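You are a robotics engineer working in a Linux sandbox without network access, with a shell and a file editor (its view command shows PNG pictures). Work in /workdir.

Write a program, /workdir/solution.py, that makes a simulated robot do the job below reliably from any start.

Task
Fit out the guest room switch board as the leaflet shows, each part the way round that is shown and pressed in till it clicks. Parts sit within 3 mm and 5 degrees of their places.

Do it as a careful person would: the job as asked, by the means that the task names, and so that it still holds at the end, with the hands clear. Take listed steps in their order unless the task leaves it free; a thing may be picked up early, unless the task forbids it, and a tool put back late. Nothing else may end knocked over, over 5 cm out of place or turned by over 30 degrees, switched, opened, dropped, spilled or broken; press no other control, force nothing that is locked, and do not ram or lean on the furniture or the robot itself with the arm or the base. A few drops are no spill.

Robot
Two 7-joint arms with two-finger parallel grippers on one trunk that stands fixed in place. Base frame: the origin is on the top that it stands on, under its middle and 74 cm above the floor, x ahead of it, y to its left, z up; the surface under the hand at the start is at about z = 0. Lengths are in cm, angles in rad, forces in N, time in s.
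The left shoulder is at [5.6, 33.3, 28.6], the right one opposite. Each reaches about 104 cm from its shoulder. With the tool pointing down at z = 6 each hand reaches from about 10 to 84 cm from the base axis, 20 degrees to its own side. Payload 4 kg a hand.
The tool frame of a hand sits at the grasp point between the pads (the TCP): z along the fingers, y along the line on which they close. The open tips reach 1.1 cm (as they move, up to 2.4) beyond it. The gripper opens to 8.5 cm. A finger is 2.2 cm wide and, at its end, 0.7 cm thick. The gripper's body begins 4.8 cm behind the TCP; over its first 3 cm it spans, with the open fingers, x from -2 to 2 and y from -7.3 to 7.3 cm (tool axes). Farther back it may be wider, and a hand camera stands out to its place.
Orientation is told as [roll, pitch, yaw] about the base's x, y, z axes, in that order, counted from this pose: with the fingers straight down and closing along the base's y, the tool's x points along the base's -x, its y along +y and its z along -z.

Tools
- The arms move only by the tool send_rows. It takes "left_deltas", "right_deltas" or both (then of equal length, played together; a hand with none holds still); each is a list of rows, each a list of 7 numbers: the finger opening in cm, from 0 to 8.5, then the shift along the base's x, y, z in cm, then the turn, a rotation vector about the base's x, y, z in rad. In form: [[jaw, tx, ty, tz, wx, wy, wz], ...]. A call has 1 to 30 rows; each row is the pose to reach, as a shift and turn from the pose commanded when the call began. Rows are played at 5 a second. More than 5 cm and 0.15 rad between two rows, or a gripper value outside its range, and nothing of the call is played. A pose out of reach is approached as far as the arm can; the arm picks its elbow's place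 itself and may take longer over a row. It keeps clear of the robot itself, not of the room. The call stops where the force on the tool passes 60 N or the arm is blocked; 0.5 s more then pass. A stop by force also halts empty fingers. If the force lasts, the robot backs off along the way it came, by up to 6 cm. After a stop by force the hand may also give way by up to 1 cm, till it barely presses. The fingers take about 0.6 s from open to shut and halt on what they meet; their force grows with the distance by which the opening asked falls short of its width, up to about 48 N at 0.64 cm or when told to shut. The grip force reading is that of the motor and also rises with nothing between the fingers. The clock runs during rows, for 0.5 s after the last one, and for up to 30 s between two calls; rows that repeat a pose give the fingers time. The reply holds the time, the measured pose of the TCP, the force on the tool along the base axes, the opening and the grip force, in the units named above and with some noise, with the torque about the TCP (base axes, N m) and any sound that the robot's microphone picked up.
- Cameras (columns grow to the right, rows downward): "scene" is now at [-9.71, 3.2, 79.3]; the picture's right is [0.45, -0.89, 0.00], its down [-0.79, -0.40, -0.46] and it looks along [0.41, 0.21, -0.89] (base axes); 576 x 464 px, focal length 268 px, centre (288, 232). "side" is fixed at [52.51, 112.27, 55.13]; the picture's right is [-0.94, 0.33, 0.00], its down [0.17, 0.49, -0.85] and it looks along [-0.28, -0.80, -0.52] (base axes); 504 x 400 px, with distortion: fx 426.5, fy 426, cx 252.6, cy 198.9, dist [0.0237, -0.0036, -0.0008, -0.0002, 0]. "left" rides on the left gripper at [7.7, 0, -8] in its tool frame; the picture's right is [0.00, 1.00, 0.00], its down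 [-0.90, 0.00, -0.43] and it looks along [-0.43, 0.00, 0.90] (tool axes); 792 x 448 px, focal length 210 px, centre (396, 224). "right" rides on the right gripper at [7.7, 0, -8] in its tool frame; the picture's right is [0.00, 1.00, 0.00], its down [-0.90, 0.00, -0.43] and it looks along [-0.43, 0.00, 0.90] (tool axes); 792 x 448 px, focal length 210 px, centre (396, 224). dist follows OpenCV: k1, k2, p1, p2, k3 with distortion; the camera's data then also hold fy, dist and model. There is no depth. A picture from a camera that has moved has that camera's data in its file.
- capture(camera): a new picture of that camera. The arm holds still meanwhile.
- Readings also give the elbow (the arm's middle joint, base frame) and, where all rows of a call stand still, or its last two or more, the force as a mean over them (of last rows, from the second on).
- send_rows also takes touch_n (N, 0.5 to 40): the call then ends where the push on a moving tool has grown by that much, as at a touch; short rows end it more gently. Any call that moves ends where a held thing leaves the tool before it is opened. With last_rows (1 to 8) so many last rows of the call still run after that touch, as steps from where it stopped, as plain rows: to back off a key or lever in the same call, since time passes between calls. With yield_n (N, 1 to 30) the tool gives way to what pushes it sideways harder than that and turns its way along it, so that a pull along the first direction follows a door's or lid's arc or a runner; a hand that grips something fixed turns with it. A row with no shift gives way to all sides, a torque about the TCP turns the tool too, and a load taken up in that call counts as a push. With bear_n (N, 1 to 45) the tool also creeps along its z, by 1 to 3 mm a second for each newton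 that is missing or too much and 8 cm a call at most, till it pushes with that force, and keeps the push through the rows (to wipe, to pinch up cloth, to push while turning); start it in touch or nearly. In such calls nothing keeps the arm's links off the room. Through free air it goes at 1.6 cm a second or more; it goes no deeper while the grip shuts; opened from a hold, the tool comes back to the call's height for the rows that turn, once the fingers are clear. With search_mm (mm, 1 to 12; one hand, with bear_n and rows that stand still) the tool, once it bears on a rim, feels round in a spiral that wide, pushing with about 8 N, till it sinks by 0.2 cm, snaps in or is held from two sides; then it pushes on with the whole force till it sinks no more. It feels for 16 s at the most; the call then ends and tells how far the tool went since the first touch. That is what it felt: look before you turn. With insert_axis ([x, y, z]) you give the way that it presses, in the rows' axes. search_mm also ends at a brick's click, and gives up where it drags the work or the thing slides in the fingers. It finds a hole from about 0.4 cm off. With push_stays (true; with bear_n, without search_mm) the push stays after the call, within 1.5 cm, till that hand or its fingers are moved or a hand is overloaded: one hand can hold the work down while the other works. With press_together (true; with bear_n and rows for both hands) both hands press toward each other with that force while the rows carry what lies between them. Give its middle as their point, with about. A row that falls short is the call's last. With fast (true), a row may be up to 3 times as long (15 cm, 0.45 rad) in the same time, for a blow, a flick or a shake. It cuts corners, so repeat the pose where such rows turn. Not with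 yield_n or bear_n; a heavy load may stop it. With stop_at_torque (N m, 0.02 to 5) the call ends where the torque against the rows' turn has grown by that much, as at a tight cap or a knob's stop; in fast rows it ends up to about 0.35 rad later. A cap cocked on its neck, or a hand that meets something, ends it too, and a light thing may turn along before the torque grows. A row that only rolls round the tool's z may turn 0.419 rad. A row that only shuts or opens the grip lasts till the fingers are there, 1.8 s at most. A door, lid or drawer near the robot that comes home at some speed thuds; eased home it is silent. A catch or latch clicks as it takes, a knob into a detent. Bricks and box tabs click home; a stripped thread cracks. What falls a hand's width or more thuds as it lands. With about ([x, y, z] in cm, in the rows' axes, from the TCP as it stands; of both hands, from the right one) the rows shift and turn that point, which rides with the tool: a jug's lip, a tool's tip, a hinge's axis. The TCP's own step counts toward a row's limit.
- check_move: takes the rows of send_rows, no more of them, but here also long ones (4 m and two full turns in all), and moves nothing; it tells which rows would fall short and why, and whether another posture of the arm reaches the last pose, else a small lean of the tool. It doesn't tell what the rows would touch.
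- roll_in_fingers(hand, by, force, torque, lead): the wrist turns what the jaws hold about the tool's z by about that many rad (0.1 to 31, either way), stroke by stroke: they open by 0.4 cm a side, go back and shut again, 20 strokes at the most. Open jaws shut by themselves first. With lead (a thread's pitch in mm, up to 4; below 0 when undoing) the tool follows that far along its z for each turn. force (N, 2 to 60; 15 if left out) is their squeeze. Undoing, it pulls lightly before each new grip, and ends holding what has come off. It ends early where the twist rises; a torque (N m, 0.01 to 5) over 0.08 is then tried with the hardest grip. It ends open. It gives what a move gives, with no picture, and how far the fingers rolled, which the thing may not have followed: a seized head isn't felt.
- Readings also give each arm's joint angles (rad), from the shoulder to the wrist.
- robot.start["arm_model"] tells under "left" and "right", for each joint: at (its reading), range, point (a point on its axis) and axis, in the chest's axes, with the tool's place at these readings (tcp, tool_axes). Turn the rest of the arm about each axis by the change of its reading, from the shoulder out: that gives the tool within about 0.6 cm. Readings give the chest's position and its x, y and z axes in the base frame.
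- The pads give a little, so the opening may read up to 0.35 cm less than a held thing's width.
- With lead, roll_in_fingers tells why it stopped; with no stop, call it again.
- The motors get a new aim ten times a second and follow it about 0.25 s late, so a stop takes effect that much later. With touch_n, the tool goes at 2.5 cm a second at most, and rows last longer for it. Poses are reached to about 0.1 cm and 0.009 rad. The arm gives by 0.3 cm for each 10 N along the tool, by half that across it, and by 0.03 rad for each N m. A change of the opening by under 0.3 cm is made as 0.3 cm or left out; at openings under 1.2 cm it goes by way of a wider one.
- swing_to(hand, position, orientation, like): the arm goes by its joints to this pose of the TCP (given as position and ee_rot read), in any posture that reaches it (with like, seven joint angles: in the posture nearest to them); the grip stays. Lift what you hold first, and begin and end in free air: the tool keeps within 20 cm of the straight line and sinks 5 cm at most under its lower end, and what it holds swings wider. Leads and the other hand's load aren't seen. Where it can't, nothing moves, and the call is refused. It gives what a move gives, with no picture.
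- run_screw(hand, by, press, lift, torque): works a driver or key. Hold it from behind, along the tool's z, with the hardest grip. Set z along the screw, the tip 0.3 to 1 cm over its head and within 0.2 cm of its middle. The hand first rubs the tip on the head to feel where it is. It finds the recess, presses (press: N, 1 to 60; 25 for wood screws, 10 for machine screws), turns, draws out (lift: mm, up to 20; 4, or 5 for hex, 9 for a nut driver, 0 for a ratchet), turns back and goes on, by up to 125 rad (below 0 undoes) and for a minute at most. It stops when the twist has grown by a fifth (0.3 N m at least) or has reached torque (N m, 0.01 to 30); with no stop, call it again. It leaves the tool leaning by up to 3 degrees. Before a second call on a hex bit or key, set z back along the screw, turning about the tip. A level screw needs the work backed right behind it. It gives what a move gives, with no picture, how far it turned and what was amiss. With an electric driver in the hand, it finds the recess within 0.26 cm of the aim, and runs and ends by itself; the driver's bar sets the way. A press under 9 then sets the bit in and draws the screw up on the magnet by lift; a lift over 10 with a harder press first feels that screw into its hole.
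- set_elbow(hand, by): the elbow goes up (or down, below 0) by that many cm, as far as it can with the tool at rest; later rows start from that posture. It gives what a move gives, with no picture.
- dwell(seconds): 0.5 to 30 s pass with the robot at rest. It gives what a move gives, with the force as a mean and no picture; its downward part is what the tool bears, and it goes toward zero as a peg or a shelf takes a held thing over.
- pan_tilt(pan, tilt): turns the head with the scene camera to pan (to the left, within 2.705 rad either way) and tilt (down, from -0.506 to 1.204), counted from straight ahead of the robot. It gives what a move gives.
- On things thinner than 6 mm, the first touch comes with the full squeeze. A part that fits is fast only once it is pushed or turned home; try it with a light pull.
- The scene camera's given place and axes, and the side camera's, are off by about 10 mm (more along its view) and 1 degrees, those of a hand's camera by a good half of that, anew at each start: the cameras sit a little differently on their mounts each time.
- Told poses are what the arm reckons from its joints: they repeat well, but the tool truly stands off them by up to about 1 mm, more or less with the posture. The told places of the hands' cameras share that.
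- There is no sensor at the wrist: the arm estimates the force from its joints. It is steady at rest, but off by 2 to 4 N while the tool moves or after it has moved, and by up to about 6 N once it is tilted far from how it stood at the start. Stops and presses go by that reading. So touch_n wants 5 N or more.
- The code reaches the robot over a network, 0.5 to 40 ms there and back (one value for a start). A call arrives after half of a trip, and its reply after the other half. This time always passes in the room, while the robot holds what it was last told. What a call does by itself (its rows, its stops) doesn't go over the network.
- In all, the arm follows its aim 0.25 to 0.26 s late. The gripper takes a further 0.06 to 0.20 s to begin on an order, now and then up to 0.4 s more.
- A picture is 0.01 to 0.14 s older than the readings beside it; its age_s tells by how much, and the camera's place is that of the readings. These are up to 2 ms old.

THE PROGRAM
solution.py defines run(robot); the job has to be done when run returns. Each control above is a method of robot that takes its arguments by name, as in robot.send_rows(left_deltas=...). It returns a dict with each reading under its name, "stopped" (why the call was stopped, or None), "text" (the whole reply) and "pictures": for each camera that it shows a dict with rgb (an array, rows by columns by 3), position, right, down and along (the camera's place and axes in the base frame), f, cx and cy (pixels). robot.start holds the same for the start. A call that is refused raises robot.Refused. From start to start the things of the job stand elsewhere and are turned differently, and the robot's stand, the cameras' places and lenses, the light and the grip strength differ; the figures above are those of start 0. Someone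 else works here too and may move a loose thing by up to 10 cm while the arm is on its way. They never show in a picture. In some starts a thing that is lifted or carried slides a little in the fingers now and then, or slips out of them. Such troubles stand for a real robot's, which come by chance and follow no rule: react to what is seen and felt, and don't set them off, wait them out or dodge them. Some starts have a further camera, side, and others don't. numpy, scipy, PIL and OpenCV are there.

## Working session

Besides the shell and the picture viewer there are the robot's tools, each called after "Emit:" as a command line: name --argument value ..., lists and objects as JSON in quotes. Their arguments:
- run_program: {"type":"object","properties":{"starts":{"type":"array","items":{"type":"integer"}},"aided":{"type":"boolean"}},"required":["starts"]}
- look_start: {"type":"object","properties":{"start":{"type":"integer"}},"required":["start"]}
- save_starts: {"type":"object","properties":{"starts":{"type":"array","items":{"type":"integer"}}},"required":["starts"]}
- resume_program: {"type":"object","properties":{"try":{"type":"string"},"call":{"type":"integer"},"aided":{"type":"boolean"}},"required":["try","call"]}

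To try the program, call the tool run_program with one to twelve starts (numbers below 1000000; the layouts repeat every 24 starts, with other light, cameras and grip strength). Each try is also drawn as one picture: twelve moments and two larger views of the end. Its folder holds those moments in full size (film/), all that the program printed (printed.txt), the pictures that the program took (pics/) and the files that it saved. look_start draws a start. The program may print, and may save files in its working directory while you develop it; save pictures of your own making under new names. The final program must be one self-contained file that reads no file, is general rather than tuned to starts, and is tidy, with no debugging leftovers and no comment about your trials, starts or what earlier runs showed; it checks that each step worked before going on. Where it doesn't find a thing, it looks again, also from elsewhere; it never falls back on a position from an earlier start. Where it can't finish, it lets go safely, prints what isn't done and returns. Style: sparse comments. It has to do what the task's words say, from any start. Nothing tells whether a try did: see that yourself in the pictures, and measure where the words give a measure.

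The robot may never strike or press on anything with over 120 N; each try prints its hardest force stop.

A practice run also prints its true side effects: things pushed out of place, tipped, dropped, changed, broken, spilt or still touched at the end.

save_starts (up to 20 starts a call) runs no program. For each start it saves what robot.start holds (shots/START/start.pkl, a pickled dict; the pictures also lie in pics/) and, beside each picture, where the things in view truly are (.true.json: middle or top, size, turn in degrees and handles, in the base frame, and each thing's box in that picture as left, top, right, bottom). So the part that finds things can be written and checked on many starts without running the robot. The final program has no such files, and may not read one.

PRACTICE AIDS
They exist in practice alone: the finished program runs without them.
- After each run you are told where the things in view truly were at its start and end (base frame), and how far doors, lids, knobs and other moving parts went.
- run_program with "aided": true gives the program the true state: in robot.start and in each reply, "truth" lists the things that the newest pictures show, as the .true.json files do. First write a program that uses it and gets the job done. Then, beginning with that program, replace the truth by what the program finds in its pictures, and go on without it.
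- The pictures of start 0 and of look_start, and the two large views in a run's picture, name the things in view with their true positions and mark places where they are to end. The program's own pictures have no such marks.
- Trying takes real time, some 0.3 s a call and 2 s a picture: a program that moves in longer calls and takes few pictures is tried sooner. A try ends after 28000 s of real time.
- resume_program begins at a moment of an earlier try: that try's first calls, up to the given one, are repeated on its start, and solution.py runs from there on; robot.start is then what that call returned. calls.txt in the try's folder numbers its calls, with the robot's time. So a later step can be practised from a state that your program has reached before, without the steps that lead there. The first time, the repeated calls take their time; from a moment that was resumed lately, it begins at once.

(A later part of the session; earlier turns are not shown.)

```bash
cd /workdir && cat src/e_sight.py
```

```text
# ---------------------------------------------------------------- colours

TONE = np.array([[1 / 3, 1, 0], [1 / 3, -1, -1], [1 / 3, 0, 1]], np.float32)

# Logarithms relative to the table: least and most lightness, red over green, blue over green.
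COLOURS = {
    'table': (-0.25, 0.03, 0, 0), 'white': (0.3, 0.9, 0.05, -0.035),
    'cream': (0.1, 0.8, 0.07, -0.1), 'grey': (-0.05, 0.22, 0.04, -0.025),
    'black': (-1.4, -0.45, 0.035, 0), 'ink': (-1.2, 0.0, 0.03, 0.02),
    'metal': (-0.25, 0.6, 0.04, -0.02), 'blue': (-0.45, 0.1, -0.3, 0.39),
    'brown': (-0.7, -0.1, 0.29, -0.19), 'red': (-0.6, 0.3, 0.8, -0.07),
    'amber': (-0.5, 0.3, 0.42, -0.4), 'green': (-0.9, -0.1, -0.57, -0.39),
    'brass': (-0.8, 0.5, 0.25, -0.86), 'wood': (-0.7, 0.0, 0.48, -0.6),
    'bay': (-0.7, 0.0, 0.08, -0.14),
}
FINISHES = list(itertools.product(COLOURS, (False, True)))
GLARE = (0.6, 0.06, -0.05)
UNLIKE, DOUBTFUL = -3.0, 0.3


def likeness(tone, material, top=None):
    """From 0 down to UNLIKE: how well colours go with a material's top, its side or either."""
    low, high, a, b = COLOURS[material]
    low, high = low - 0.7 * (not top), high - 0.1 * (top is False)
    light, red, blue = tone[..., 0], tone[..., 1], tone[..., 2]
    k = np.clip((red * a + blue * b) / (a * a + b * b + 1e-9), 0.55, 1.4)
    spread = 0.013 + 0.1 * float(np.hypot(a, b)) + 0.03 * np.maximum(-light - 0.1, 0)
    misfit = ((red - k * a) ** 2 + (blue - k * b) ** 2) / spread ** 2
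    return np.maximum(-(misfit + ((light - np.clip(light, low, high)) / 0.08) ** 2) / 2, UNLIKE)


def grade(view, room):
    """Give the view its colours relative to the table's own, and the table's extent."""
    tone = np.log(view.rgb + 12) @ TONE
    view.board = view.cover([apply(room.board, BOARD.hulls[0])] + [p.corners for p in room.fitted], 2)
    view.fixed = view.cover(room.fixtures(), 2) & ~view.board | view.blocked
    height, width = tone.shape[:2]
    small = cv2.resize(tone, (width // 4, height // 4), interpolation=cv2.INTER_AREA)
    ground = view.ground(np.stack(np.meshgrid(*map(np.arange, small.shape[1::-1])), -1) * 4 + 1.5)
    x, y, _ = np.moveaxis(apply(inv(room.leaflet), ground), -1, 0)
    usable = ~(view.fixed | view.board)[2::4, 2::4] & (x < 15) & (norm(ground - view.eye, axis=2) < 90)
    sure = usable & (ground[..., 0] > 0) & (np.abs(y) < 50)
    table = np.median(small[sure if sure.sum() > 200 else ~view.blocked[2::4, 2::4]], axis=0)
    for sigma in (20, 8, 4):
        weight = usable * np.exp(-(((small - table) / [0.3, 0.055, 0.055]) ** 2).sum(2))
        weight = cv2.erode(weight, np.ones((2, 2)))[..., None]
        spread = cv2.GaussianBlur(np.dstack([weight * small, weight]), (0, 0), sigma)
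        table = (spread[..., :3] + 0.01 * table) / (spread[..., 3:] + 0.01)
    view.tone = tone - cv2.resize(table.astype(np.float32), (width, height))
    plain = cv2.erode((weight > 0.3).astype(np.uint8), np.ones((3, 3), np.uint8)) | sure
    _, labels = cv2.connectedComponents(plain)
    top = np.argwhere(np.isin(labels, np.unique(labels[sure])))[:, ::-1] * 4 + 2
    extent = np.zeros((height, width), np.uint8)
    if len(top):
        cv2.fillConvexPoly(extent, cv2.convexHull(top.astype(np.int32)), 1)
    view.table = extent > 0

    grain = 1.5 * np.median(np.abs(view.tone[view.table & ~view.fixed & ~view.board, 1:])) if len(top) else 0
    if grain > 0.0055:
        view.tone[..., 1:] = cv2.GaussianBlur(view.tone[..., 1:], (0, 0), min(float(grain) * 100, 1.3))
    view.tone[(view.rgb.max(2) > 249) & (view.rgb.min(2) > 215)] = GLARE
    view.usual = likeness(view.tone, 'table', True)
    expected = {'cream': [apply(room.board, BOARD.hulls[0])], 'black': room.open_bays(),
                'bay': room.open_bays()}
    for part in room.fitted:
        for hull, face in list(zip(part.shape.hulls, part.shape.first))[part.kind in MODULAR:]:
            expected.setdefault(part.shape.material[face], []).append(apply(part.T, hull))
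    for material, blocks in expected.items():
        inside = view.cover(blocks, 2)
        if material == 'cream':
            inside &= depth_inside(view.cover(room.open_bays())) < 3
        view.usual[inside] = np.maximum(view.usual[inside], likeness(view.tone[inside], material))
    return view


# ---------------------------------------------------------------- recognising parts

Guess = namedtuple('Guess', 'merit kind T')


class Part:
    def __init__(self, kind, T):
        self.kind, self.shape, self.T = kind, SHAPES[kind], T
        self.gain = self.quality = 0.0

    @property
    def middle(self):
        return apply(self.T, self.shape.middle)

    @property
    def corners(self):
        return apply(self.T, self.shape.corners)

    @property
    def raised(self):
        return self.middle[2] > 3

    @property
    def blocks(self):
        return [apply(self.T, hull) for hull in self.shape.hulls[:4]]


@lru_cache(None)
def rests(kind):
    """The ways in which a part can lie on a level surface, upright first, with its middle over 0."""
    shape = SHAPES[kind]
    weights = [ConvexHull(hull).volume for hull in shape.hulls[:2]]
    centre = np.average([hull.mean(0) for hull in shape.hulls[:2]], 0, weights)
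    found = [np.eye(4)]
    for across, axis in ((0, Y), (1, -X))[:1 if kind in ROUND else 2]:
        hull = ConvexHull(shape.corners[:, [across, 2]])
        for (u, w, offset), ends in zip(hull.equations, hull.simplices):
            under = (hull.points[ends] - centre[[across, 2]]) @ [-w, u]
            R = turn(axis * np.arctan2(u, -w))
            if u > -0.01 and under.prod() < 0 and all(R[2] @ T[2, :3] < 0.99 for T in found):
                found.append(pose([*-(R @ shape.middle)[:2], -offset], R))
    return found


@lru_cache(20000)
def skin(kind, direction, cell):
    """Evenly spread points of a part as seen from a direction, with their normals and finishes."""
    shape, sight = SHAPES[kind], unit(np.array(direction, float))
    u = unit(np.cross(sight, [0.47, 0.86, 0.21]))
    plane = np.array([u, np.cross(sight, u)])
    flat = shape.corners @ plane.T
    eye = 300 * sight
    rays = np.stack(np.meshgrid(*map(np.arange, flat.min(0), flat.max(0), (cell, cell))), -1)
    rays = rays.reshape(-1, 2) @ plane - eye
    depth, face = shape.cast(eye, rays)
    hit = face >= 0
    finishes = np.array([FINISHES.index((m, False)) for m in shape.material])
    return eye + rays[hit] * depth[hit, None], shape.normals[face[hit]], finishes[face[hit]]


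class Patch:
    """How much better each finish explains the pixels round a point than the background does."""

    def __init__(self, view, point, others, on_board):
        self.view = view
        self.hidden = view.fixed | view.cover([b for p in others for b in p.blocks], 1)
        if not on_board:
            self.hidden |= view.board
        pixels = view.project(point + grid((-6, 6), (-6, 6), (-2, 3.5)))
        size = np.array(view.tone.shape[1::-1])
        self.low = np.clip(pixels.min(0), 0, size - 2).astype(int)
        self.high = np.clip(pixels.max(0), self.low + 1, size - 1).astype(int)
        window = np.s_[self.low[1]:self.high[1] + 1, self.low[0]:self.high[0] + 1]
        self.free = np.pad(~self.hidden[window][1:-1, 1:-1], 1)
        tone = np.ascontiguousarray(view.tone[window])
        self.gains = (np.array([likeness(tone, *f) for f in FINISHES]) - view.usual[window]) * self.free

    def gain(self, kind, T, shifts=np.zeros((1, 3)), cell=0.3):
        """For each shift of a part: the gain summed over it, its area in sight and its whole area."""
        middle = apply(T, SHAPES[kind].middle)
        direction = np.round(unit(self.view.eye - middle) @ T[:3, :3] * 1.8 / cell)
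        points, normals, finishes = skin(kind, tuple(direction), cell)
        moves = self.view.project(middle + shifts) - self.view.project(middle)
        pixels = self.view.project(apply(T, points)) + 0.5 - self.low
        u, v = (np.clip(pixels[:, i] + moves[:, i, None], 0, self.high[i] - self.low[i]).astype(int)
                for i in (0, 1))
        gains = self.gains[finishes + (normals @ T[2, :3] > 0.7), v, u]
        return gains.sum(1) * cell ** 2, self.free[v, u].sum(1) * cell ** 2, len(points) * cell ** 2


def best_views(views, point, on_board, count=3):
    """The nearest views that have the point's surroundings in plain sight."""
    ranked = []
    for view in views:
        pixels = view.project(point + grid((-2, 0, 2), (-2, 0, 2), (-1, 1)))[None]
        lost = sample(view.fixed if on_board else view.fixed | view.board, pixels, 1).mean()
        if lost < 0.6:
            ranked.append((norm(view.eye - point) * (1 + 2 * lost), len(ranked), view))
    return [view for _, _, view in sorted(ranked)[:count]]


def settle(kind, T, patches, freedom=ON_TABLE, reaches=(3, 2, 1.5)):
    """Fit a part to the edges in the patches and rate it by its edges and colours."""
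    T, agreement = fit([p.view for p in patches], SHAPES[kind], T, freedom, reaches,
                       [p.hidden for p in patches])
    part = Part(kind, T)
    gain, seen, whole = np.sum([np.hstack(p.gain(kind, T, cell=0.12)) for p in patches], 0)
    part.gain = (gain - 0.6 * seen) * (0.2 + agreement)
    contrast = 1.3 if part.raised else 2.0
    part.quality = agreement * min(gain / max(seen, 0.4 * whole) / contrast, 1)
    return part


def blotchiness(patch, kind, T):
    """How much the colour varies within the faces and marks of a module's front."""
    view, shape = patch.view, SHAPES[kind]
    half = 2.05 if kind in WIDE else 1.05
    outline = view.cover([apply(T, grid((-half, half), (-2.05, 2.05), (FACE,)))]) & ~patch.hidden
    pixels = np.argwhere(outline)[:, ::-1]
    if len(pixels) < 30:
        return 0.0
    rays = view.rays(pixels[:, None] + grid((-0.8, 0, 0.8), (-0.8, 0, 0.8))).reshape(-1, 3)
    face = shape.cast(apply(inv(T), view.eye), rays @ T[:3, :3])[1].reshape(len(pixels), -1)
    kinds = [(m, *np.round(n)) for m, n in zip(shape.material, shape.normals)]
    label = np.array([kinds.index(k) for k in kinds] + [-1])[face]
    shares = np.column_stack([(label == k).mean(1) for k in np.unique(label)] + [pixels - pixels.mean(0)])
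    colours = np.log(view.rgb[outline] + 12)
    return np.log(np.var(colours - shares @ np.linalg.lstsq(shares, colours, rcond=None)[0]))


def read_marks(part, patches, kinds):
    """Tell from a module's front which of its look-alikes it is, and which way round."""
    alike = [k for group in LOOKALIKES if part.kind in group for k in group if k in kinds] or [part.kind]
    facing = [p for p in patches if apply(inv(part.T), p.view.eye)[2] > FACE + 3]
    options = []
    for kind in alike:
        for angle in np.arange(0, 6 if kind in MARKED else 1, np.pi / 2 if kind in WIDE else np.pi):
            T = part.T @ pose(R=turn(Z * angle))
            if abs(np.sin(angle)) < 0.5 or T[2, 2] > 0.9:
                options.append((kind, T))

    def merit(option):
        return (0.3 * sum(p.gain(*option, cell=0.12)[0][0] for p in patches)
                - sum(blotchiness(p, *option) for p in facing))

    return max(options, key=merit) if len(options) > 1 else options[0]


def best_shift(patches, kind, T, shifts):
    merit = sum(gain - 0.6 * seen for gain, seen, _ in (p.gain(kind, T, shifts) for p in patches))
    return Guess(merit.max(), kind, shifted(T, shifts[merit.argmax()]))


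def best_guesses(guesses, count=1):
    return sorted(guesses, key=lambda guess: -guess.merit)[:count]


def identify(views, point, kinds, others, again=True):
    """The part, lying flat on the table, that best explains what is seen round a point."""
    patches = [Patch(v, point, others, False) for v in best_views(views, point, False)]
    if not patches:
        return None
    shifts = grid(np.arange(-1.6, 1.7, 0.4), np.arange(-1.6, 1.7, 0.4), (0,))
    guesses = []
    for kind in sorted(set(kinds) - {'frame'}):
        for rest in rests(kind):
            count = 24 if abs(rest[2, 2]) < 0.99 else 1 if kind in ROUND else 12
            poses = [pose(point * [1, 1, 0], turn(Z * np.pi / 12 * i)) @ rest for i in range(count)]
            guesses += best_guesses(best_shift(patches, kind, T, shifts) for T in poses)
    guesses = best_guesses(guesses, 6)
    parts = [settle(kind, T, patches) for merit, kind, T in guesses if merit > max(0.5, 0.6 * guesses[0].merit)]
    if not parts:
        return None
    part = max(parts, key=lambda p: p.gain * (1.05 if p.T[2, 2] > 0.99 else 1))
    if again and norm((part.middle - point)[:2]) > 1.0:
        return identify(views, part.middle, kinds, others, False)
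    return settle(*read_marks(part, patches, kinds), patches)


def find_tumbled(views, point, kind, others):
    """A part that lies anyhow near a point, on or against other things."""
    patches = [Patch(v, point, others, True) for v in best_views(views, point, True)]
    if len(patches) < 2:
        return None
    centred = pose(-SHAPES[kind].middle)
    coarse = grid(np.arange(-1.8, 1.9, 0.6), np.arange(-1.8, 1.9, 0.6), (-0.8, 0, 0.8))
    turns = [np.eye(3), *Rotation.from_quat(RANDOM.normal(size=(900, 4))).as_matrix()]
    parts = []
    for guess in best_guesses((best_shift(patches, kind, pose(point, R) @ centred, coarse) for R in turns), 10):
        for spread in np.geomspace(0.25, 0.04, 80):
            T = nudged(guess.T @ inv(centred), np.r_[0, 0, 0, RANDOM.normal(0, spread, 3)]) @ centred
            guess, = best_guesses([guess, best_shift(patches, kind, T, grid(*[(-1.5, 0, 1.5)] * 3) * spread)])
        parts.append(settle(kind, guess.T, patches, ANY_WAY, (4, 3, 2, 1.5)))
    return settle(*read_marks(max(parts, key=lambda p: p.gain), patches, [kind]), patches, ANY_WAY)


def blobs(view, known):
    """Distances and pixels of what the view shows besides the table, the board and known parts."""
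    strange = (view.usual < UNLIKE + 0.3) & (view.table | view.board) & ~view.fixed
    strange &= ~view.cover([b for p in known for b in p.blocks], 3)
    strange = cv2.morphologyEx(strange.astype(np.uint8), cv2.MORPH_CLOSE, np.ones((3, 3), np.uint8))
    strange = cv2.morphologyEx(strange, cv2.MORPH_OPEN, np.ones((5, 5), np.uint8))
    _, _, stats, middles = cv2.connectedComponentsWithStats(strange)
    found = []
    for stat, pixel in zip(stats[1:], middles[1:]):
        point = view.ground(pixel, 1.3)
        depth = apply(view.inverse, point)[2]
        area = stat[4] * depth ** 3 / norm(point - view.eye) / view.f ** 2
        if 0.8 < area < 110 and view.overlooks(point):
            found.append((norm(point - view.eye), pixel))
    return found


def stands_alone(part, view, known):
    """Whether a part is a thing of its own rather than a patch on something larger."""
    ring = view.cover(part.blocks, 7) & ~view.cover(part.blocks, 4)
    ring &= ~view.fixed & ~view.cover([b for p in known for b in p.blocks], 3)
    return (view.usual[ring] < UNLIKE + 0.3).sum() <= 0.6 * ring.sum()


def find_frame(views):
    """The frame, flat on the table or else lying across something."""
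    frame, found = SHAPES['frame'], []
    for view in views:
        wood = (likeness(view.tone, 'wood') > -1.5) & (view.table | view.board) & ~view.fixed
        points = view.ground(np.argwhere(wood)[:, ::-1], 0.6)
        points = points[norm(points - view.eye, axis=1) < 55]
        if len(points) > 800:
            found.append((len(points), len(found), view, wood, view.project(np.median(points, 0))))
    found = [f[2:] for f in sorted(found, reverse=True)[:4]]
    views, off_wood = [f[0] for f in found], [depth_inside(~wood) for _, wood, _ in found]
    ring = grid((-12.1, 12.1), (-6.7, 6.7), (0.6,))[[0, 1, 3, 2]]
    ring = np.linspace(ring, np.roll(ring, 1, 0), 15)

    def misfit(step, T):
        pixels = [v.project(apply(nudged(T, step), ring)) for v in views]
        return np.ravel([sample(far, p) * (1 - sample(v.fixed, p, 1)) for v, far, p in zip(views, off_wood, pixels)])

    best = Part('frame', None)
    for floor, (view, wood, pixel) in itertools.product((0, 5.5, 3), found):
        if floor and best.quality > 0.55:
            break
        _, T = match_plan(view, floor + 0.6, view.ground(pixel, floor + 0.6), 15, (15, 9.5), frame_pattern,
                          np.arange(0, np.pi, np.pi / 60), 0.5, wood)
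        T = shifted(T, -0.6 * Z)
        if floor:
            scale = np.repeat([1, 0.08], 3)
            steps = least_squares(lambda x: misfit((x - 1) * scale, T), np.ones(6), diff_step=0.15, loss='soft_l1')
            T = nudged(T, (steps.x - 1) * scale)
        T, agreement = fit(views, frame, T, ANY_WAY if floor else ON_TABLE, (8, 6, 4, 3, 2, 1.5), doubt=(3, 0.5))
        if agreement > best.quality + 0.1 * bool(floor):
            best.T, best.quality = T, agreement
    return best if best.quality > 0.35 else None


def confirm_parts(views, room):
    """Refine the known parts that the pictures show, and strike off those that are gone."""
    for part in [p for p in room.loose if p.kind != 'frame']:
        near = [v for v in best_views(views, part.middle, part.raised) if v.overlooks(part.middle)]
        others = [p for p in room.loose if p is not part]
        patches = [Patch(v, part.middle, others, part.raised) for v in near]
        patches = [p for p in patches if np.divide(*p.gain(part.kind, part.T)[1:]) > 0.6]
        if patches:
            again = settle(part.kind, part.T, patches)
            if again.quality < DOUBTFUL:
                room.loose.remove(part)
            elif again.quality > 0.8 * part.quality or norm(difference(again.T, part.T)) > 0.4:
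                part.T, part.quality = again.T, again.quality


def unexplained(views, room, heights):
    """Points at the given heights where the pictures show something unknown, each with its picture."""
    tried, count = [], -1
    while count < len(room.loose):
        count = len(room.loose)
        seeds = [(distance, i, pixel) for i, v in enumerate(views) for distance, pixel in blobs(v, room.loose)]
        for (_, i, pixel), height in itertools.product(sorted(seeds, key=lambda seed: seed[0]), heights):
            point = views[i].ground(pixel, height)
            beside = box_distance(point * [1, 1, 0], room.board, BOARD.hulls[0])
            borne = beside < 1.5 if height > BOARD_TOP else beside > 0.2
            taken = views[i].cover([b for p in room.loose[count:] for b in p.blocks], 3)[int(pixel[1]), int(pixel[0])]
            if borne and not taken and room.ours(point) and all(norm(point - p) > 0.9 for p in tried):
                tried.append(point)
                yield views[i], point


def take_stock(views, room, wanted, lost=None):
    """Bring the list of loose parts up to date with new pictures. A part of the lost kind may lie anyhow."""
    for view in views:
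        grade(view, room)
    confirm_parts(views, room)
    if 'frame' in wanted - room.stock():
        room.loose += filter(None, [find_frame(views)])
    for view, point in unexplained(views, room, [1.3]):
        part = identify(views, point, wanted, room.loose)
        if part and part.quality > DOUBTFUL and stands_alone(part, view, room.loose):
            if lost and part.quality < 0.6:
                leaning = find_tumbled(views, part.middle, lost, room.loose)
                part = leaning if leaning and leaning.quality > part.quality + 0.12 else part
            room.loose.append(part)
    if lost in wanted - room.stock():
        found = [find_tumbled(views, point, lost, room.loose)
                 for _, point in itertools.islice(unexplained(views, room, [BOARD_TOP + 1.5, 2]), 8)]
        found = [part for part in found if part and part.quality > DOUBTFUL + 0.1]
        room.loose += sorted(found, key=lambda part: -part.gain)[:1]
    room.chart(views)
```

```bash
cd /workdir && cat src/g_plan.py src/h_job.py
```

```text
# ---------------------------------------------------------------- planning grasps

BACK, DETOUR = 5.0, 2.6
Plan = namedtuple('Plan', 'cost part arm hold width jaw goal direct')
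NO_PLAN = Plan(np.inf, *[None] * 7)


def grip_box(kind):
    """The block of a part that the fingers take: its low and high corner."""
    hull = SHAPES[kind].hulls[:2][-1]
    return hull.min(0), hull.max(0)


def symmetries(kind):
    count = 12 if kind in ROUND else 1 if kind in MARKED else 2
    return [pose(R=turn(Z * 2 * np.pi * i / count)) for i in range(count)]


def tip_corners(R, opening):
    """The two corners of the finger tips, from the TCP, the lower one first."""
    return sorted(grid((-1.1, 1.1), (0,), (tip_length(opening),)) @ R.T, key=lambda p: p[2])


@lru_cache(None)
def fitting_holds(kind):
    """Grasps with which an upright part can be pushed home: (cost, tool pose in its axes, width)."""
    low, high = grip_box(kind)
    across = 0 if kind == 'frame' else 1
    width, depth = (high - low)[across], high[2] - low[2] - 0.24
    holds = []
    for pitch, flip in grid(np.radians(np.arange(-42, 43, 7)), (0, np.pi)[:1 + (kind in MARKED + ('frame',))]):
        R = downward(flip + np.pi / 2 * (1 - across)) @ turn(Y * pitch)
        lower, upper = tip_corners(R, width)
        slope = max(abs(np.tan(pitch)), 1e-6)
        lead = (min(2.2 * np.cos(pitch), depth / slope) - depth * slope) / 2
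        corner = np.r_[(low + high)[:2] / 2, high[2] - depth] - lead * unit((upper - lower) * [1, 1, 0])
        holds += [(4 * pitch ** 2, S @ pose(corner - lower, R), width) for S in symmetries(kind)]
    return sorted(holds, key=lambda hold: hold[0])


def moving_holds(part):
    """Grasps of a part as it lies, each with a pose in which it can be set down again."""
    is_round, floor = part.kind in ROUND, part.corners[:, 2].min()
    axes = [bearing(angle) for angle in np.arange(0, 6.2, np.pi / (12 if is_round else 2))]
    for axis in {'frame': axes[::2], 'carrier': axes + [Z, -Z]}.get(part.kind, axes):
        closing = part.T[:3, :3] @ axis
        if abs(closing[2]) > (0.14 if is_round else 0.6):
            continue
        low, high = (part.shape.low, part.shape.high) if axis[2] else grip_box(part.kind)
        middle, width = apply(part.T, (low + high) / 2), (high - low)[np.abs(axis).argmax()]
        down = unit(closing * closing[2] - Z)
        level = np.column_stack([np.cross(closing, down), closing, down])
        spins = np.array([0, np.pi]) + (np.pi / 2 - heading(axis)) * is_round
        ends = [np.eye(4)] + [rest @ pose(R=turn(Z * spin)) for rest in rests(part.kind)[1:] for spin in spins]
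        ends = [end for end in ends if abs(end[2, :3] @ axis) < 0.02 and end[2, 2] > part.T[2, 2] - 0.3]
        fingers = hand_points(round(width + 0.1, 1))[0]
        edge = np.abs(level[:, 0] @ part.T[:3, :3]) @ (high - low) / 2 + 0.2
        offsets = (0,) if part.kind in ROUND + ('frame',) else (0, -edge, edge)
        for pitch, offset in grid(np.radians(np.arange(-56, 57, 7)), offsets):
            R = level @ turn(Y * pitch)
            T = pose(middle + offset * level[:, 0] - R[:, 2] * (tip_length(width) - 0.55), R)
            hold = inv(part.T) @ shifted(T, Z * max(0, floor + 0.22 - apply(T, fingers)[:, 2].min()))
            for end in ends:
                lean = np.arccos(-(end @ hold)[2, 2].clip(-1, 1))
                if lean < 1.0 and not (offset and (abs(pitch) > 0.5 or abs(lean - abs(pitch)) > 0.3)):
                    cost = pitch ** 2 + lean ** 2 + 2 * abs(closing[2]) + 2 * (1 - end[2, 2]) + bool(offset)
                    drop = max(0, 0.12 - apply(end @ hold, fingers)[:, 2].min())
                    yield cost + drop, hold, width, shifted(end, Z * drop)


def way_in(T):
    """A pose from which the camera overlooks a grasp, one just short of the grasp, and the grasp."""
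    short = T @ pose(-BACK * Z)
    return shifted(short, Z * max(0, 14.5 - (short @ CAMERA)[2, 3])), short, T


class Planner:
    def __init__(self, room, arms):
        self.room, self.arms = room, arms
        self.failed = []

    def awkwardness(self, arm, T, jaw, part=None):
        """The cost of bringing the open hand to a pose and away again; infinite if it can't be done."""
        poses = *way_in(T), shifted(T, BACK * Z)
        cost = max(arm.strain(P) for P in poses)
        cost += sum(2.0 for a, F in self.failed if a is arm and norm(difference(F, T) / [8, 8, 8, 1, 1, 1]) < 0.2)
        if cost == np.inf:
            return cost
        fingers, hand = hand_points(round(jaw, 1))
        hand = np.vstack([apply(P, hand) for P in poses])
        gap = min(self.room.clearance(apply(T, fingers), part), self.room.clearance(hand, part) - 0.5,
                  hand[:, 2].min() - 0.5)
        return cost + max(0, 0.7 - gap) if gap > 0.12 else np.inf

    def pick(self, arm, part, hold, width):
        """The cost of a grasp, and the opening to come with."""
        return min((self.awkwardness(arm, part.T @ hold, width + play, part) + extra, width + play)
                   for play, extra in ((1.4, 0), (0.7, 0.45)))

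    def fitting(self, part, seat, best=NO_PLAN):
        """The best way to take a part straight to its seat, if there is one that beats the best so far."""
        if part.T[2, 2] < 0.998:
            return best
        doubt = 3 * max(0, 0.6 - part.quality) + norm(part.middle - seat[:3, 3]) / 300
        for (cost, hold, width), arm in itertools.product(fitting_holds(part.kind), self.arms):
            cost += doubt
            if cost + 0.4 >= best.cost:
                break
            taking, jaw = self.pick(arm, part, hold, width)
            for S in symmetries(part.kind) if cost + taking + 0.4 < best.cost else ():
                total = cost + taking + self.awkwardness(arm, seat @ S @ hold, width + 0.8, part)
                total += norm(difference(seat @ S, part.T)[3:]) * (0.5 if part.kind == 'frame' else 0.02)
                if total < best.cost:
                    best = Plan(total, part, arm, hold, width, jaw, seat @ S, True)
        return best

    def spots(self, arm, part, seat):
        """Free places on the table to set a part down on, handy ones first."""
        room = self.room
        free = room.bare & (room.low_distance(PLAN + Z, part) > 0.7) & (room.tall_distance(PLAN) > 4)
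        space = depth_inside(free) - norm(part.shape.high[:2]) * (0.75 if part.kind == 'frame' else 1)
        radius = norm((PLAN - arm.shoulder)[..., :2], axis=2)
        cost = norm(PLAN - part.middle, axis=2) + norm(PLAN - seat[:3, 3], axis=2)
        cost += 4 * np.abs(radius - np.clip(radius, 29, 64)) - 3 * np.minimum(space, 8)
        cost -= 3 * np.minimum(room.tall_distance(PLAN + 12 * Z), 13)
        cost[space < 3] = np.inf
        for _ in range(8):
            at = np.unravel_index(cost.argmin(), cost.shape)
            if cost[at] == np.inf:
                return
            yield PLAN[at]
            cost[norm(PLAN - PLAN[at], axis=2) < 9] = np.inf

    def setting_down(self, arm, part, hold, width, end, seat, spots, limit=np.inf):
        """The cost and the pose of the best place to leave a part for its next grasp."""
        options = []
        for (rank, spot), yaw in itertools.product(enumerate(spots), np.arange(12) * np.pi / 6):
            T = pose(spot, turn(Z * yaw)) @ end
            cost = 0.08 * rank + norm(difference(T, part.T)[3:]) * (0.5 if part.kind == 'frame' else 0.1)
            if cost < limit:
                options.append((cost + self.awkwardness(arm, T @ hold, width + 1.2, part), T))
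        best, there = (limit, None), Part(part.kind, end)
        there.quality = 1
        for cost, there.T in sorted(options, key=lambda option: option[0])[:30]:
            if cost + 0.6 < best[0]:
                best = min(best, (cost + self.next_cost(there, seat), there.T), key=lambda option: option[0])
        return best

    def next_cost(self, part, seat):
        """The cost of fitting a part from where it lies, or of the grasp that turns it further up."""
        if part.T[2, 2] > 0.99:
            return self.fitting(part, seat, NO_PLAN._replace(cost=6)).cost
        holds = [h for h in moving_holds(part) if h[3][2, 2] > part.T[2, 2] + 0.3]
        return DETOUR + min([8] + [1 + cost + self.pick(arm, part, hold, width)[0] for arm in self.arms
                                   for cost, hold, width, _ in sorted(holds, key=lambda h: h[0])[:3]])

    def moving(self, part, seat, best=NO_PLAN):
        """The best way to stand a part up somewhere handier, if there is one that beats the best so far."""
        spots = {arm: list(self.spots(arm, part, seat)) for arm in self.arms}
        tries = Counter()
        for (cost, hold, width, end), arm in itertools.product(
                sorted(moving_holds(part), key=lambda option: option[0]), self.arms):
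            cost += DETOUR + 3 * max(0, 0.6 - part.quality)
            if cost + 0.7 >= best.cost:
                break
            taking, jaw = self.pick(arm, part, hold, width)
            if cost + taking + 0.7 < best.cost and tries[arm, round(end[2, 2])] < 3:
                tries[arm, round(end[2, 2])] += 1
                further, T = self.setting_down(arm, part, hold, width, end, seat, spots[arm], best.cost - cost - taking)
                if T is not None:
                    best = Plan(cost + taking + further, part, arm, hold, width, jaw, T, False)
        return best

    def pressing(self, arm, part, point, jaw, yaws):
        """The cost and the pose with which the finger tips bear on a point of a part."""
        best = (np.inf, None)
        for pitch, yaw in grid(np.radians(sorted(range(-42, 43, 7), key=abs)), yaws):
            if 4 * pitch ** 2 < best[0]:
                R = downward(yaw) @ turn(Y * pitch)
                lower, upper = tip_corners(R, jaw)
                T = part.T @ pose(point - (lower if pitch else (lower + upper) / 2), R)
                cost = 4 * pitch ** 2 + self.awkwardness(arm, shifted(T, 0.4 * Z), jaw, part)
                best = min(best, (cost + 0.02 * norm(difference(T, arm.goal)[3:]), T), key=lambda option: option[0])
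        return best

    def plan(self, parts, seat):
        best = NO_PLAN
        for part in parts:
            best = self.fitting(part, seat, best)
        for part in parts:
            if best.cost > DETOUR + 0.7:
                best = self.moving(part, seat, best)
        return best


# ---------------------------------------------------------------- getting to know the table

def viewpoint(point, R, distance, off_axis=0.2):
    """The tool pose that has the point in the clear part of the hand camera's picture."""
    camera = R @ CAMERA[:3, :3]
    eye = point - distance * camera @ [0, -np.sin(off_axis), np.cos(off_axis)]
    return pose(eye - R @ CAMERA[:3, 3], R)


def station(arm, azimuth, radius, z, spin):
    place = arm.shoulder * [1, 1, 0] + radius * bearing(azimuth) + z * Z
    return pose(place, downward(azimuth + np.pi - spin))


class Bench:
    """Finds the board, calibrates the hand cameras on it and keeps track of the parts."""

    def __init__(self, robot):
        self.rig = Rig(robot)
        self.left, self.right = self.arms = list(self.rig.arms.values())
        self.room, self.parked = None, set()

    def find_board(self):
        view = self.rig.view('scene', self.rig.robot.start['pictures']['scene'])
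        for pan in (0.5, 0.0, 1.0, -0.5, None):
            ahead = view.ground(view.centre, BOARD_TOP)
            score, board = match_plan(view, BOARD_TOP, ahead, 35, (14.5, 9), board_pattern,
                                      np.arange(-np.pi, 0, np.pi / 60), 0.5)
            if score > 0.5:
                break
            if pan is None:
                raise Trouble('the board is not in sight')
            self.rig.call('pan_tilt', pan=pan, tilt=1.1)
            view = self.rig.look('scene')
        _, leaflet = match_plan(view, 0.6, board[:3, 3] + 24 * X, 14, (1.5, 23), leaflet_pattern,
                                np.arange(-0.4, 0.41, 0.02))
        self.room = Room(board, leaflet, [arm.shoulder for arm in self.arms])
        score, corner = match_plan(view, 0.6, leaflet[:3, 3] - 52 * Y, 14, (1.5, 10),
                                   lambda points: leaflet_pattern(points + 21 * Y), np.arange(-0.3, 0.31, 0.02))
        if score > 0.6:
            self.room.next_leaflet = corner @ pose([-2, -19, 0])

    def find_leaflet(self, views):
        rough = self.room.leaflet
        yaws = heading(rough[:, 0]) + np.arange(-0.07, 0.071, 0.01)
        score, T = max((match_plan(v, 0.6, rough[:3, 3], 6, (1.5, 23), leaflet_pattern, yaws) for v in views),
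                       key=lambda match: match[0])
        if score > 0.6:
            self.room.leaflet = T

    def park(self, arm):
        if arm not in self.parked:
            q = arm.posture(arm.goal)
            spin = np.clip(wrap(q[3] + q[5]), -2, 2)
            self.travel(arm, station(arm, 1.35 if arm is self.left else -0.15, 28, 21, spin))
            self.parked.add(arm)

    def go(self, arm, target, jaw=None, then=(), alone=True):
        if alone:
            self.park(self.left if arm is self.right else self.right)
        self.parked.discard(arm)
        self.travel(arm, target, jaw, then)

    def travel(self, arm, target, jaw=None, then=()):
        """Go to the target, if need be by way of easy postures."""
        here, there = (heading(T[:3, 3] - arm.shoulder) for T in (arm.goal, target))
        for azimuth in (here, there):
            try:
                return arm.travel(target, self.room, jaw, then)
            except OutOfReach:
                with suppress(OutOfReach):
                    arm.travel(station(arm, azimuth, 30, 15, 0), self.room)
        arm.travel(target, self.room, jaw, then)

    def roomy(self, arm, T):
        points = apply(T, np.vstack(hand_points(8.5)))
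        return arm.strain(T) < 0.5 and self.room.tall_distance(points).min() > 3

    def board_views(self, arm):
        """Pictures of the board from all sides, each with the board's pose in the camera's axes."""
        sights = []
        for spin, sideways, distance in ((2.2, 0.4, 16), (0.9, -0.4, 19), (-0.3, 0.0, 24),
                                         (-1.2, 0.4, 19), (-2.2, -0.4, 16))[::-1]:
            middle = self.room.board[:3, 3]
            azimuth = heading(middle - arm.shoulder)
            for farther, inward in itertools.product((0, 4, 8), (0, 0.15, -0.15, 0.3, -0.3, 0.45)):
                lean = sideways * bearing(azimuth) + inward * bearing(azimuth + np.pi / 2)
                T = viewpoint(middle, downward(azimuth + np.pi - spin, lean), distance + farther)
                if self.roomy(arm, T):
                    try:
                        self.go(arm, T, 8.5)
                        break
                    except OutOfReach:
                        continue
            view = arm.look()
            yaws = heading(self.room.board[:, 0]) + grid((0, np.pi), np.arange(-0.075, 0.08, 0.015)).sum(1)
            _, T = match_plan(view, BOARD_TOP, middle, 6, (14.5, 9), board_pattern, yaws)
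            T, agreement = max((fit([view], BOARD, shifted(T, (T[:3, 3] - view.eye) * k), ANY_WAY,
                                    (8, 6, 4, 3, 2, 1.5), doubt=(5, 1)) for k in (-0.07, 0, 0.07)),
                               key=lambda result: result[1])
            if agreement > 0.6:
                sights.append((view, view.inverse @ T))
                self.room.board = pose([*T[:2, 3], BOARD_TOP], turn(Z * heading(T[:, 0])))
        if len(sights) < 3:
            raise Trouble(f'the {arm.side} camera did not see the board well')
        return sights

    def calibrate(self):
        """Solve for the cameras' mounts, the arms' small offsets and the board's pose."""
        sights = self.board_views(self.right) + self.board_views(self.left)
        rough = self.room.board

        def misfit(x):
            self.room.board = board = nudged(rough, x[:3] @ ON_TABLE)
            for arm, own in zip(self.arms, x[3:].reshape(2, 9)):
                arm.mount, arm.offset = nudged(np.eye(4), own[:6]), own[6:]
            return np.concatenate(
                [difference(view.arm.camera_pose(view.told) @ seen, board) * np.repeat([1, 12], 3)
                 for view, seen in sights] + [0.15 * arm.offset for arm in self.arms])

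        error = misfit(least_squares(misfit, np.zeros(21), loss='soft_l1', f_scale=0.04).x)
        if np.median(np.abs(error)) > 0.06:
            raise Trouble('the pictures of the board do not agree')
        for view, _ in sights:
            view.place()
        return [view for view, _ in sights]

    def look_round(self, place, distance=20):
        """Pictures of a place from three sides."""
        views = []
        arms = sorted(self.arms, key=lambda arm: abs(norm((place - arm.shoulder)[:2]) - 42) + 12 * (arm in self.parked))
        for side in (0.5, 2.6, 4.7):
            options = []
            for arm, yaw, (toward, lean) in itertools.product(
                    arms, np.arange(12) * np.pi / 6, grid(np.arange(6) * np.pi / 3, (0.1, 0.35, 0.6))):
                T = viewpoint(place, downward(yaw, lean * bearing(toward)), distance)
                sight = unit(apply(T, CAMERA[:3, 3]) - place)
                cost = 4 * norm(sight - unit(Z + 0.55 * bearing(side))) + lean + 1.5 * arms.index(arm)
                options.append((cost + 0.15 * norm(difference(T, arm.goal)[3:]), len(options), arm, T))
            for _, _, arm, T in itertools.islice((o for o in sorted(options) if self.roomy(*o[2:])), 3):
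                with suppress(OutOfReach):
                    self.go(arm, T, 8.5)
                    views.append(arm.look())
                    break
        return views

    def sweep(self, askew=0.0):
        """Pictures of the whole table; askew varies the points of view."""
        views = []
        stops = [(self.left, a, r, -1.57) for a, r in (
            (-1.15, 24), (-0.55, 36), (0.05, 32), (0.45, 46), (0.45, 24), (0.85, 46), (1.25, 44), (1.1, 22), (1.7, 30))]
        stops += [(self.right, 0.75, 40, 1.57), (self.right, 1.2, 38, 1.57)]
        for arm, azimuth, radius, spin in stops:
            for nearer in (0, 4, 8, 12):
                T = station(arm, azimuth + 0.15 * askew, radius - nearer, 19, spin + askew)
                if self.roomy(arm, T):
                    try:
                        self.go(arm, T, 8.5)
                    except OutOfReach:
                        continue
                    views.append(arm.look())
                    break
        return views
```

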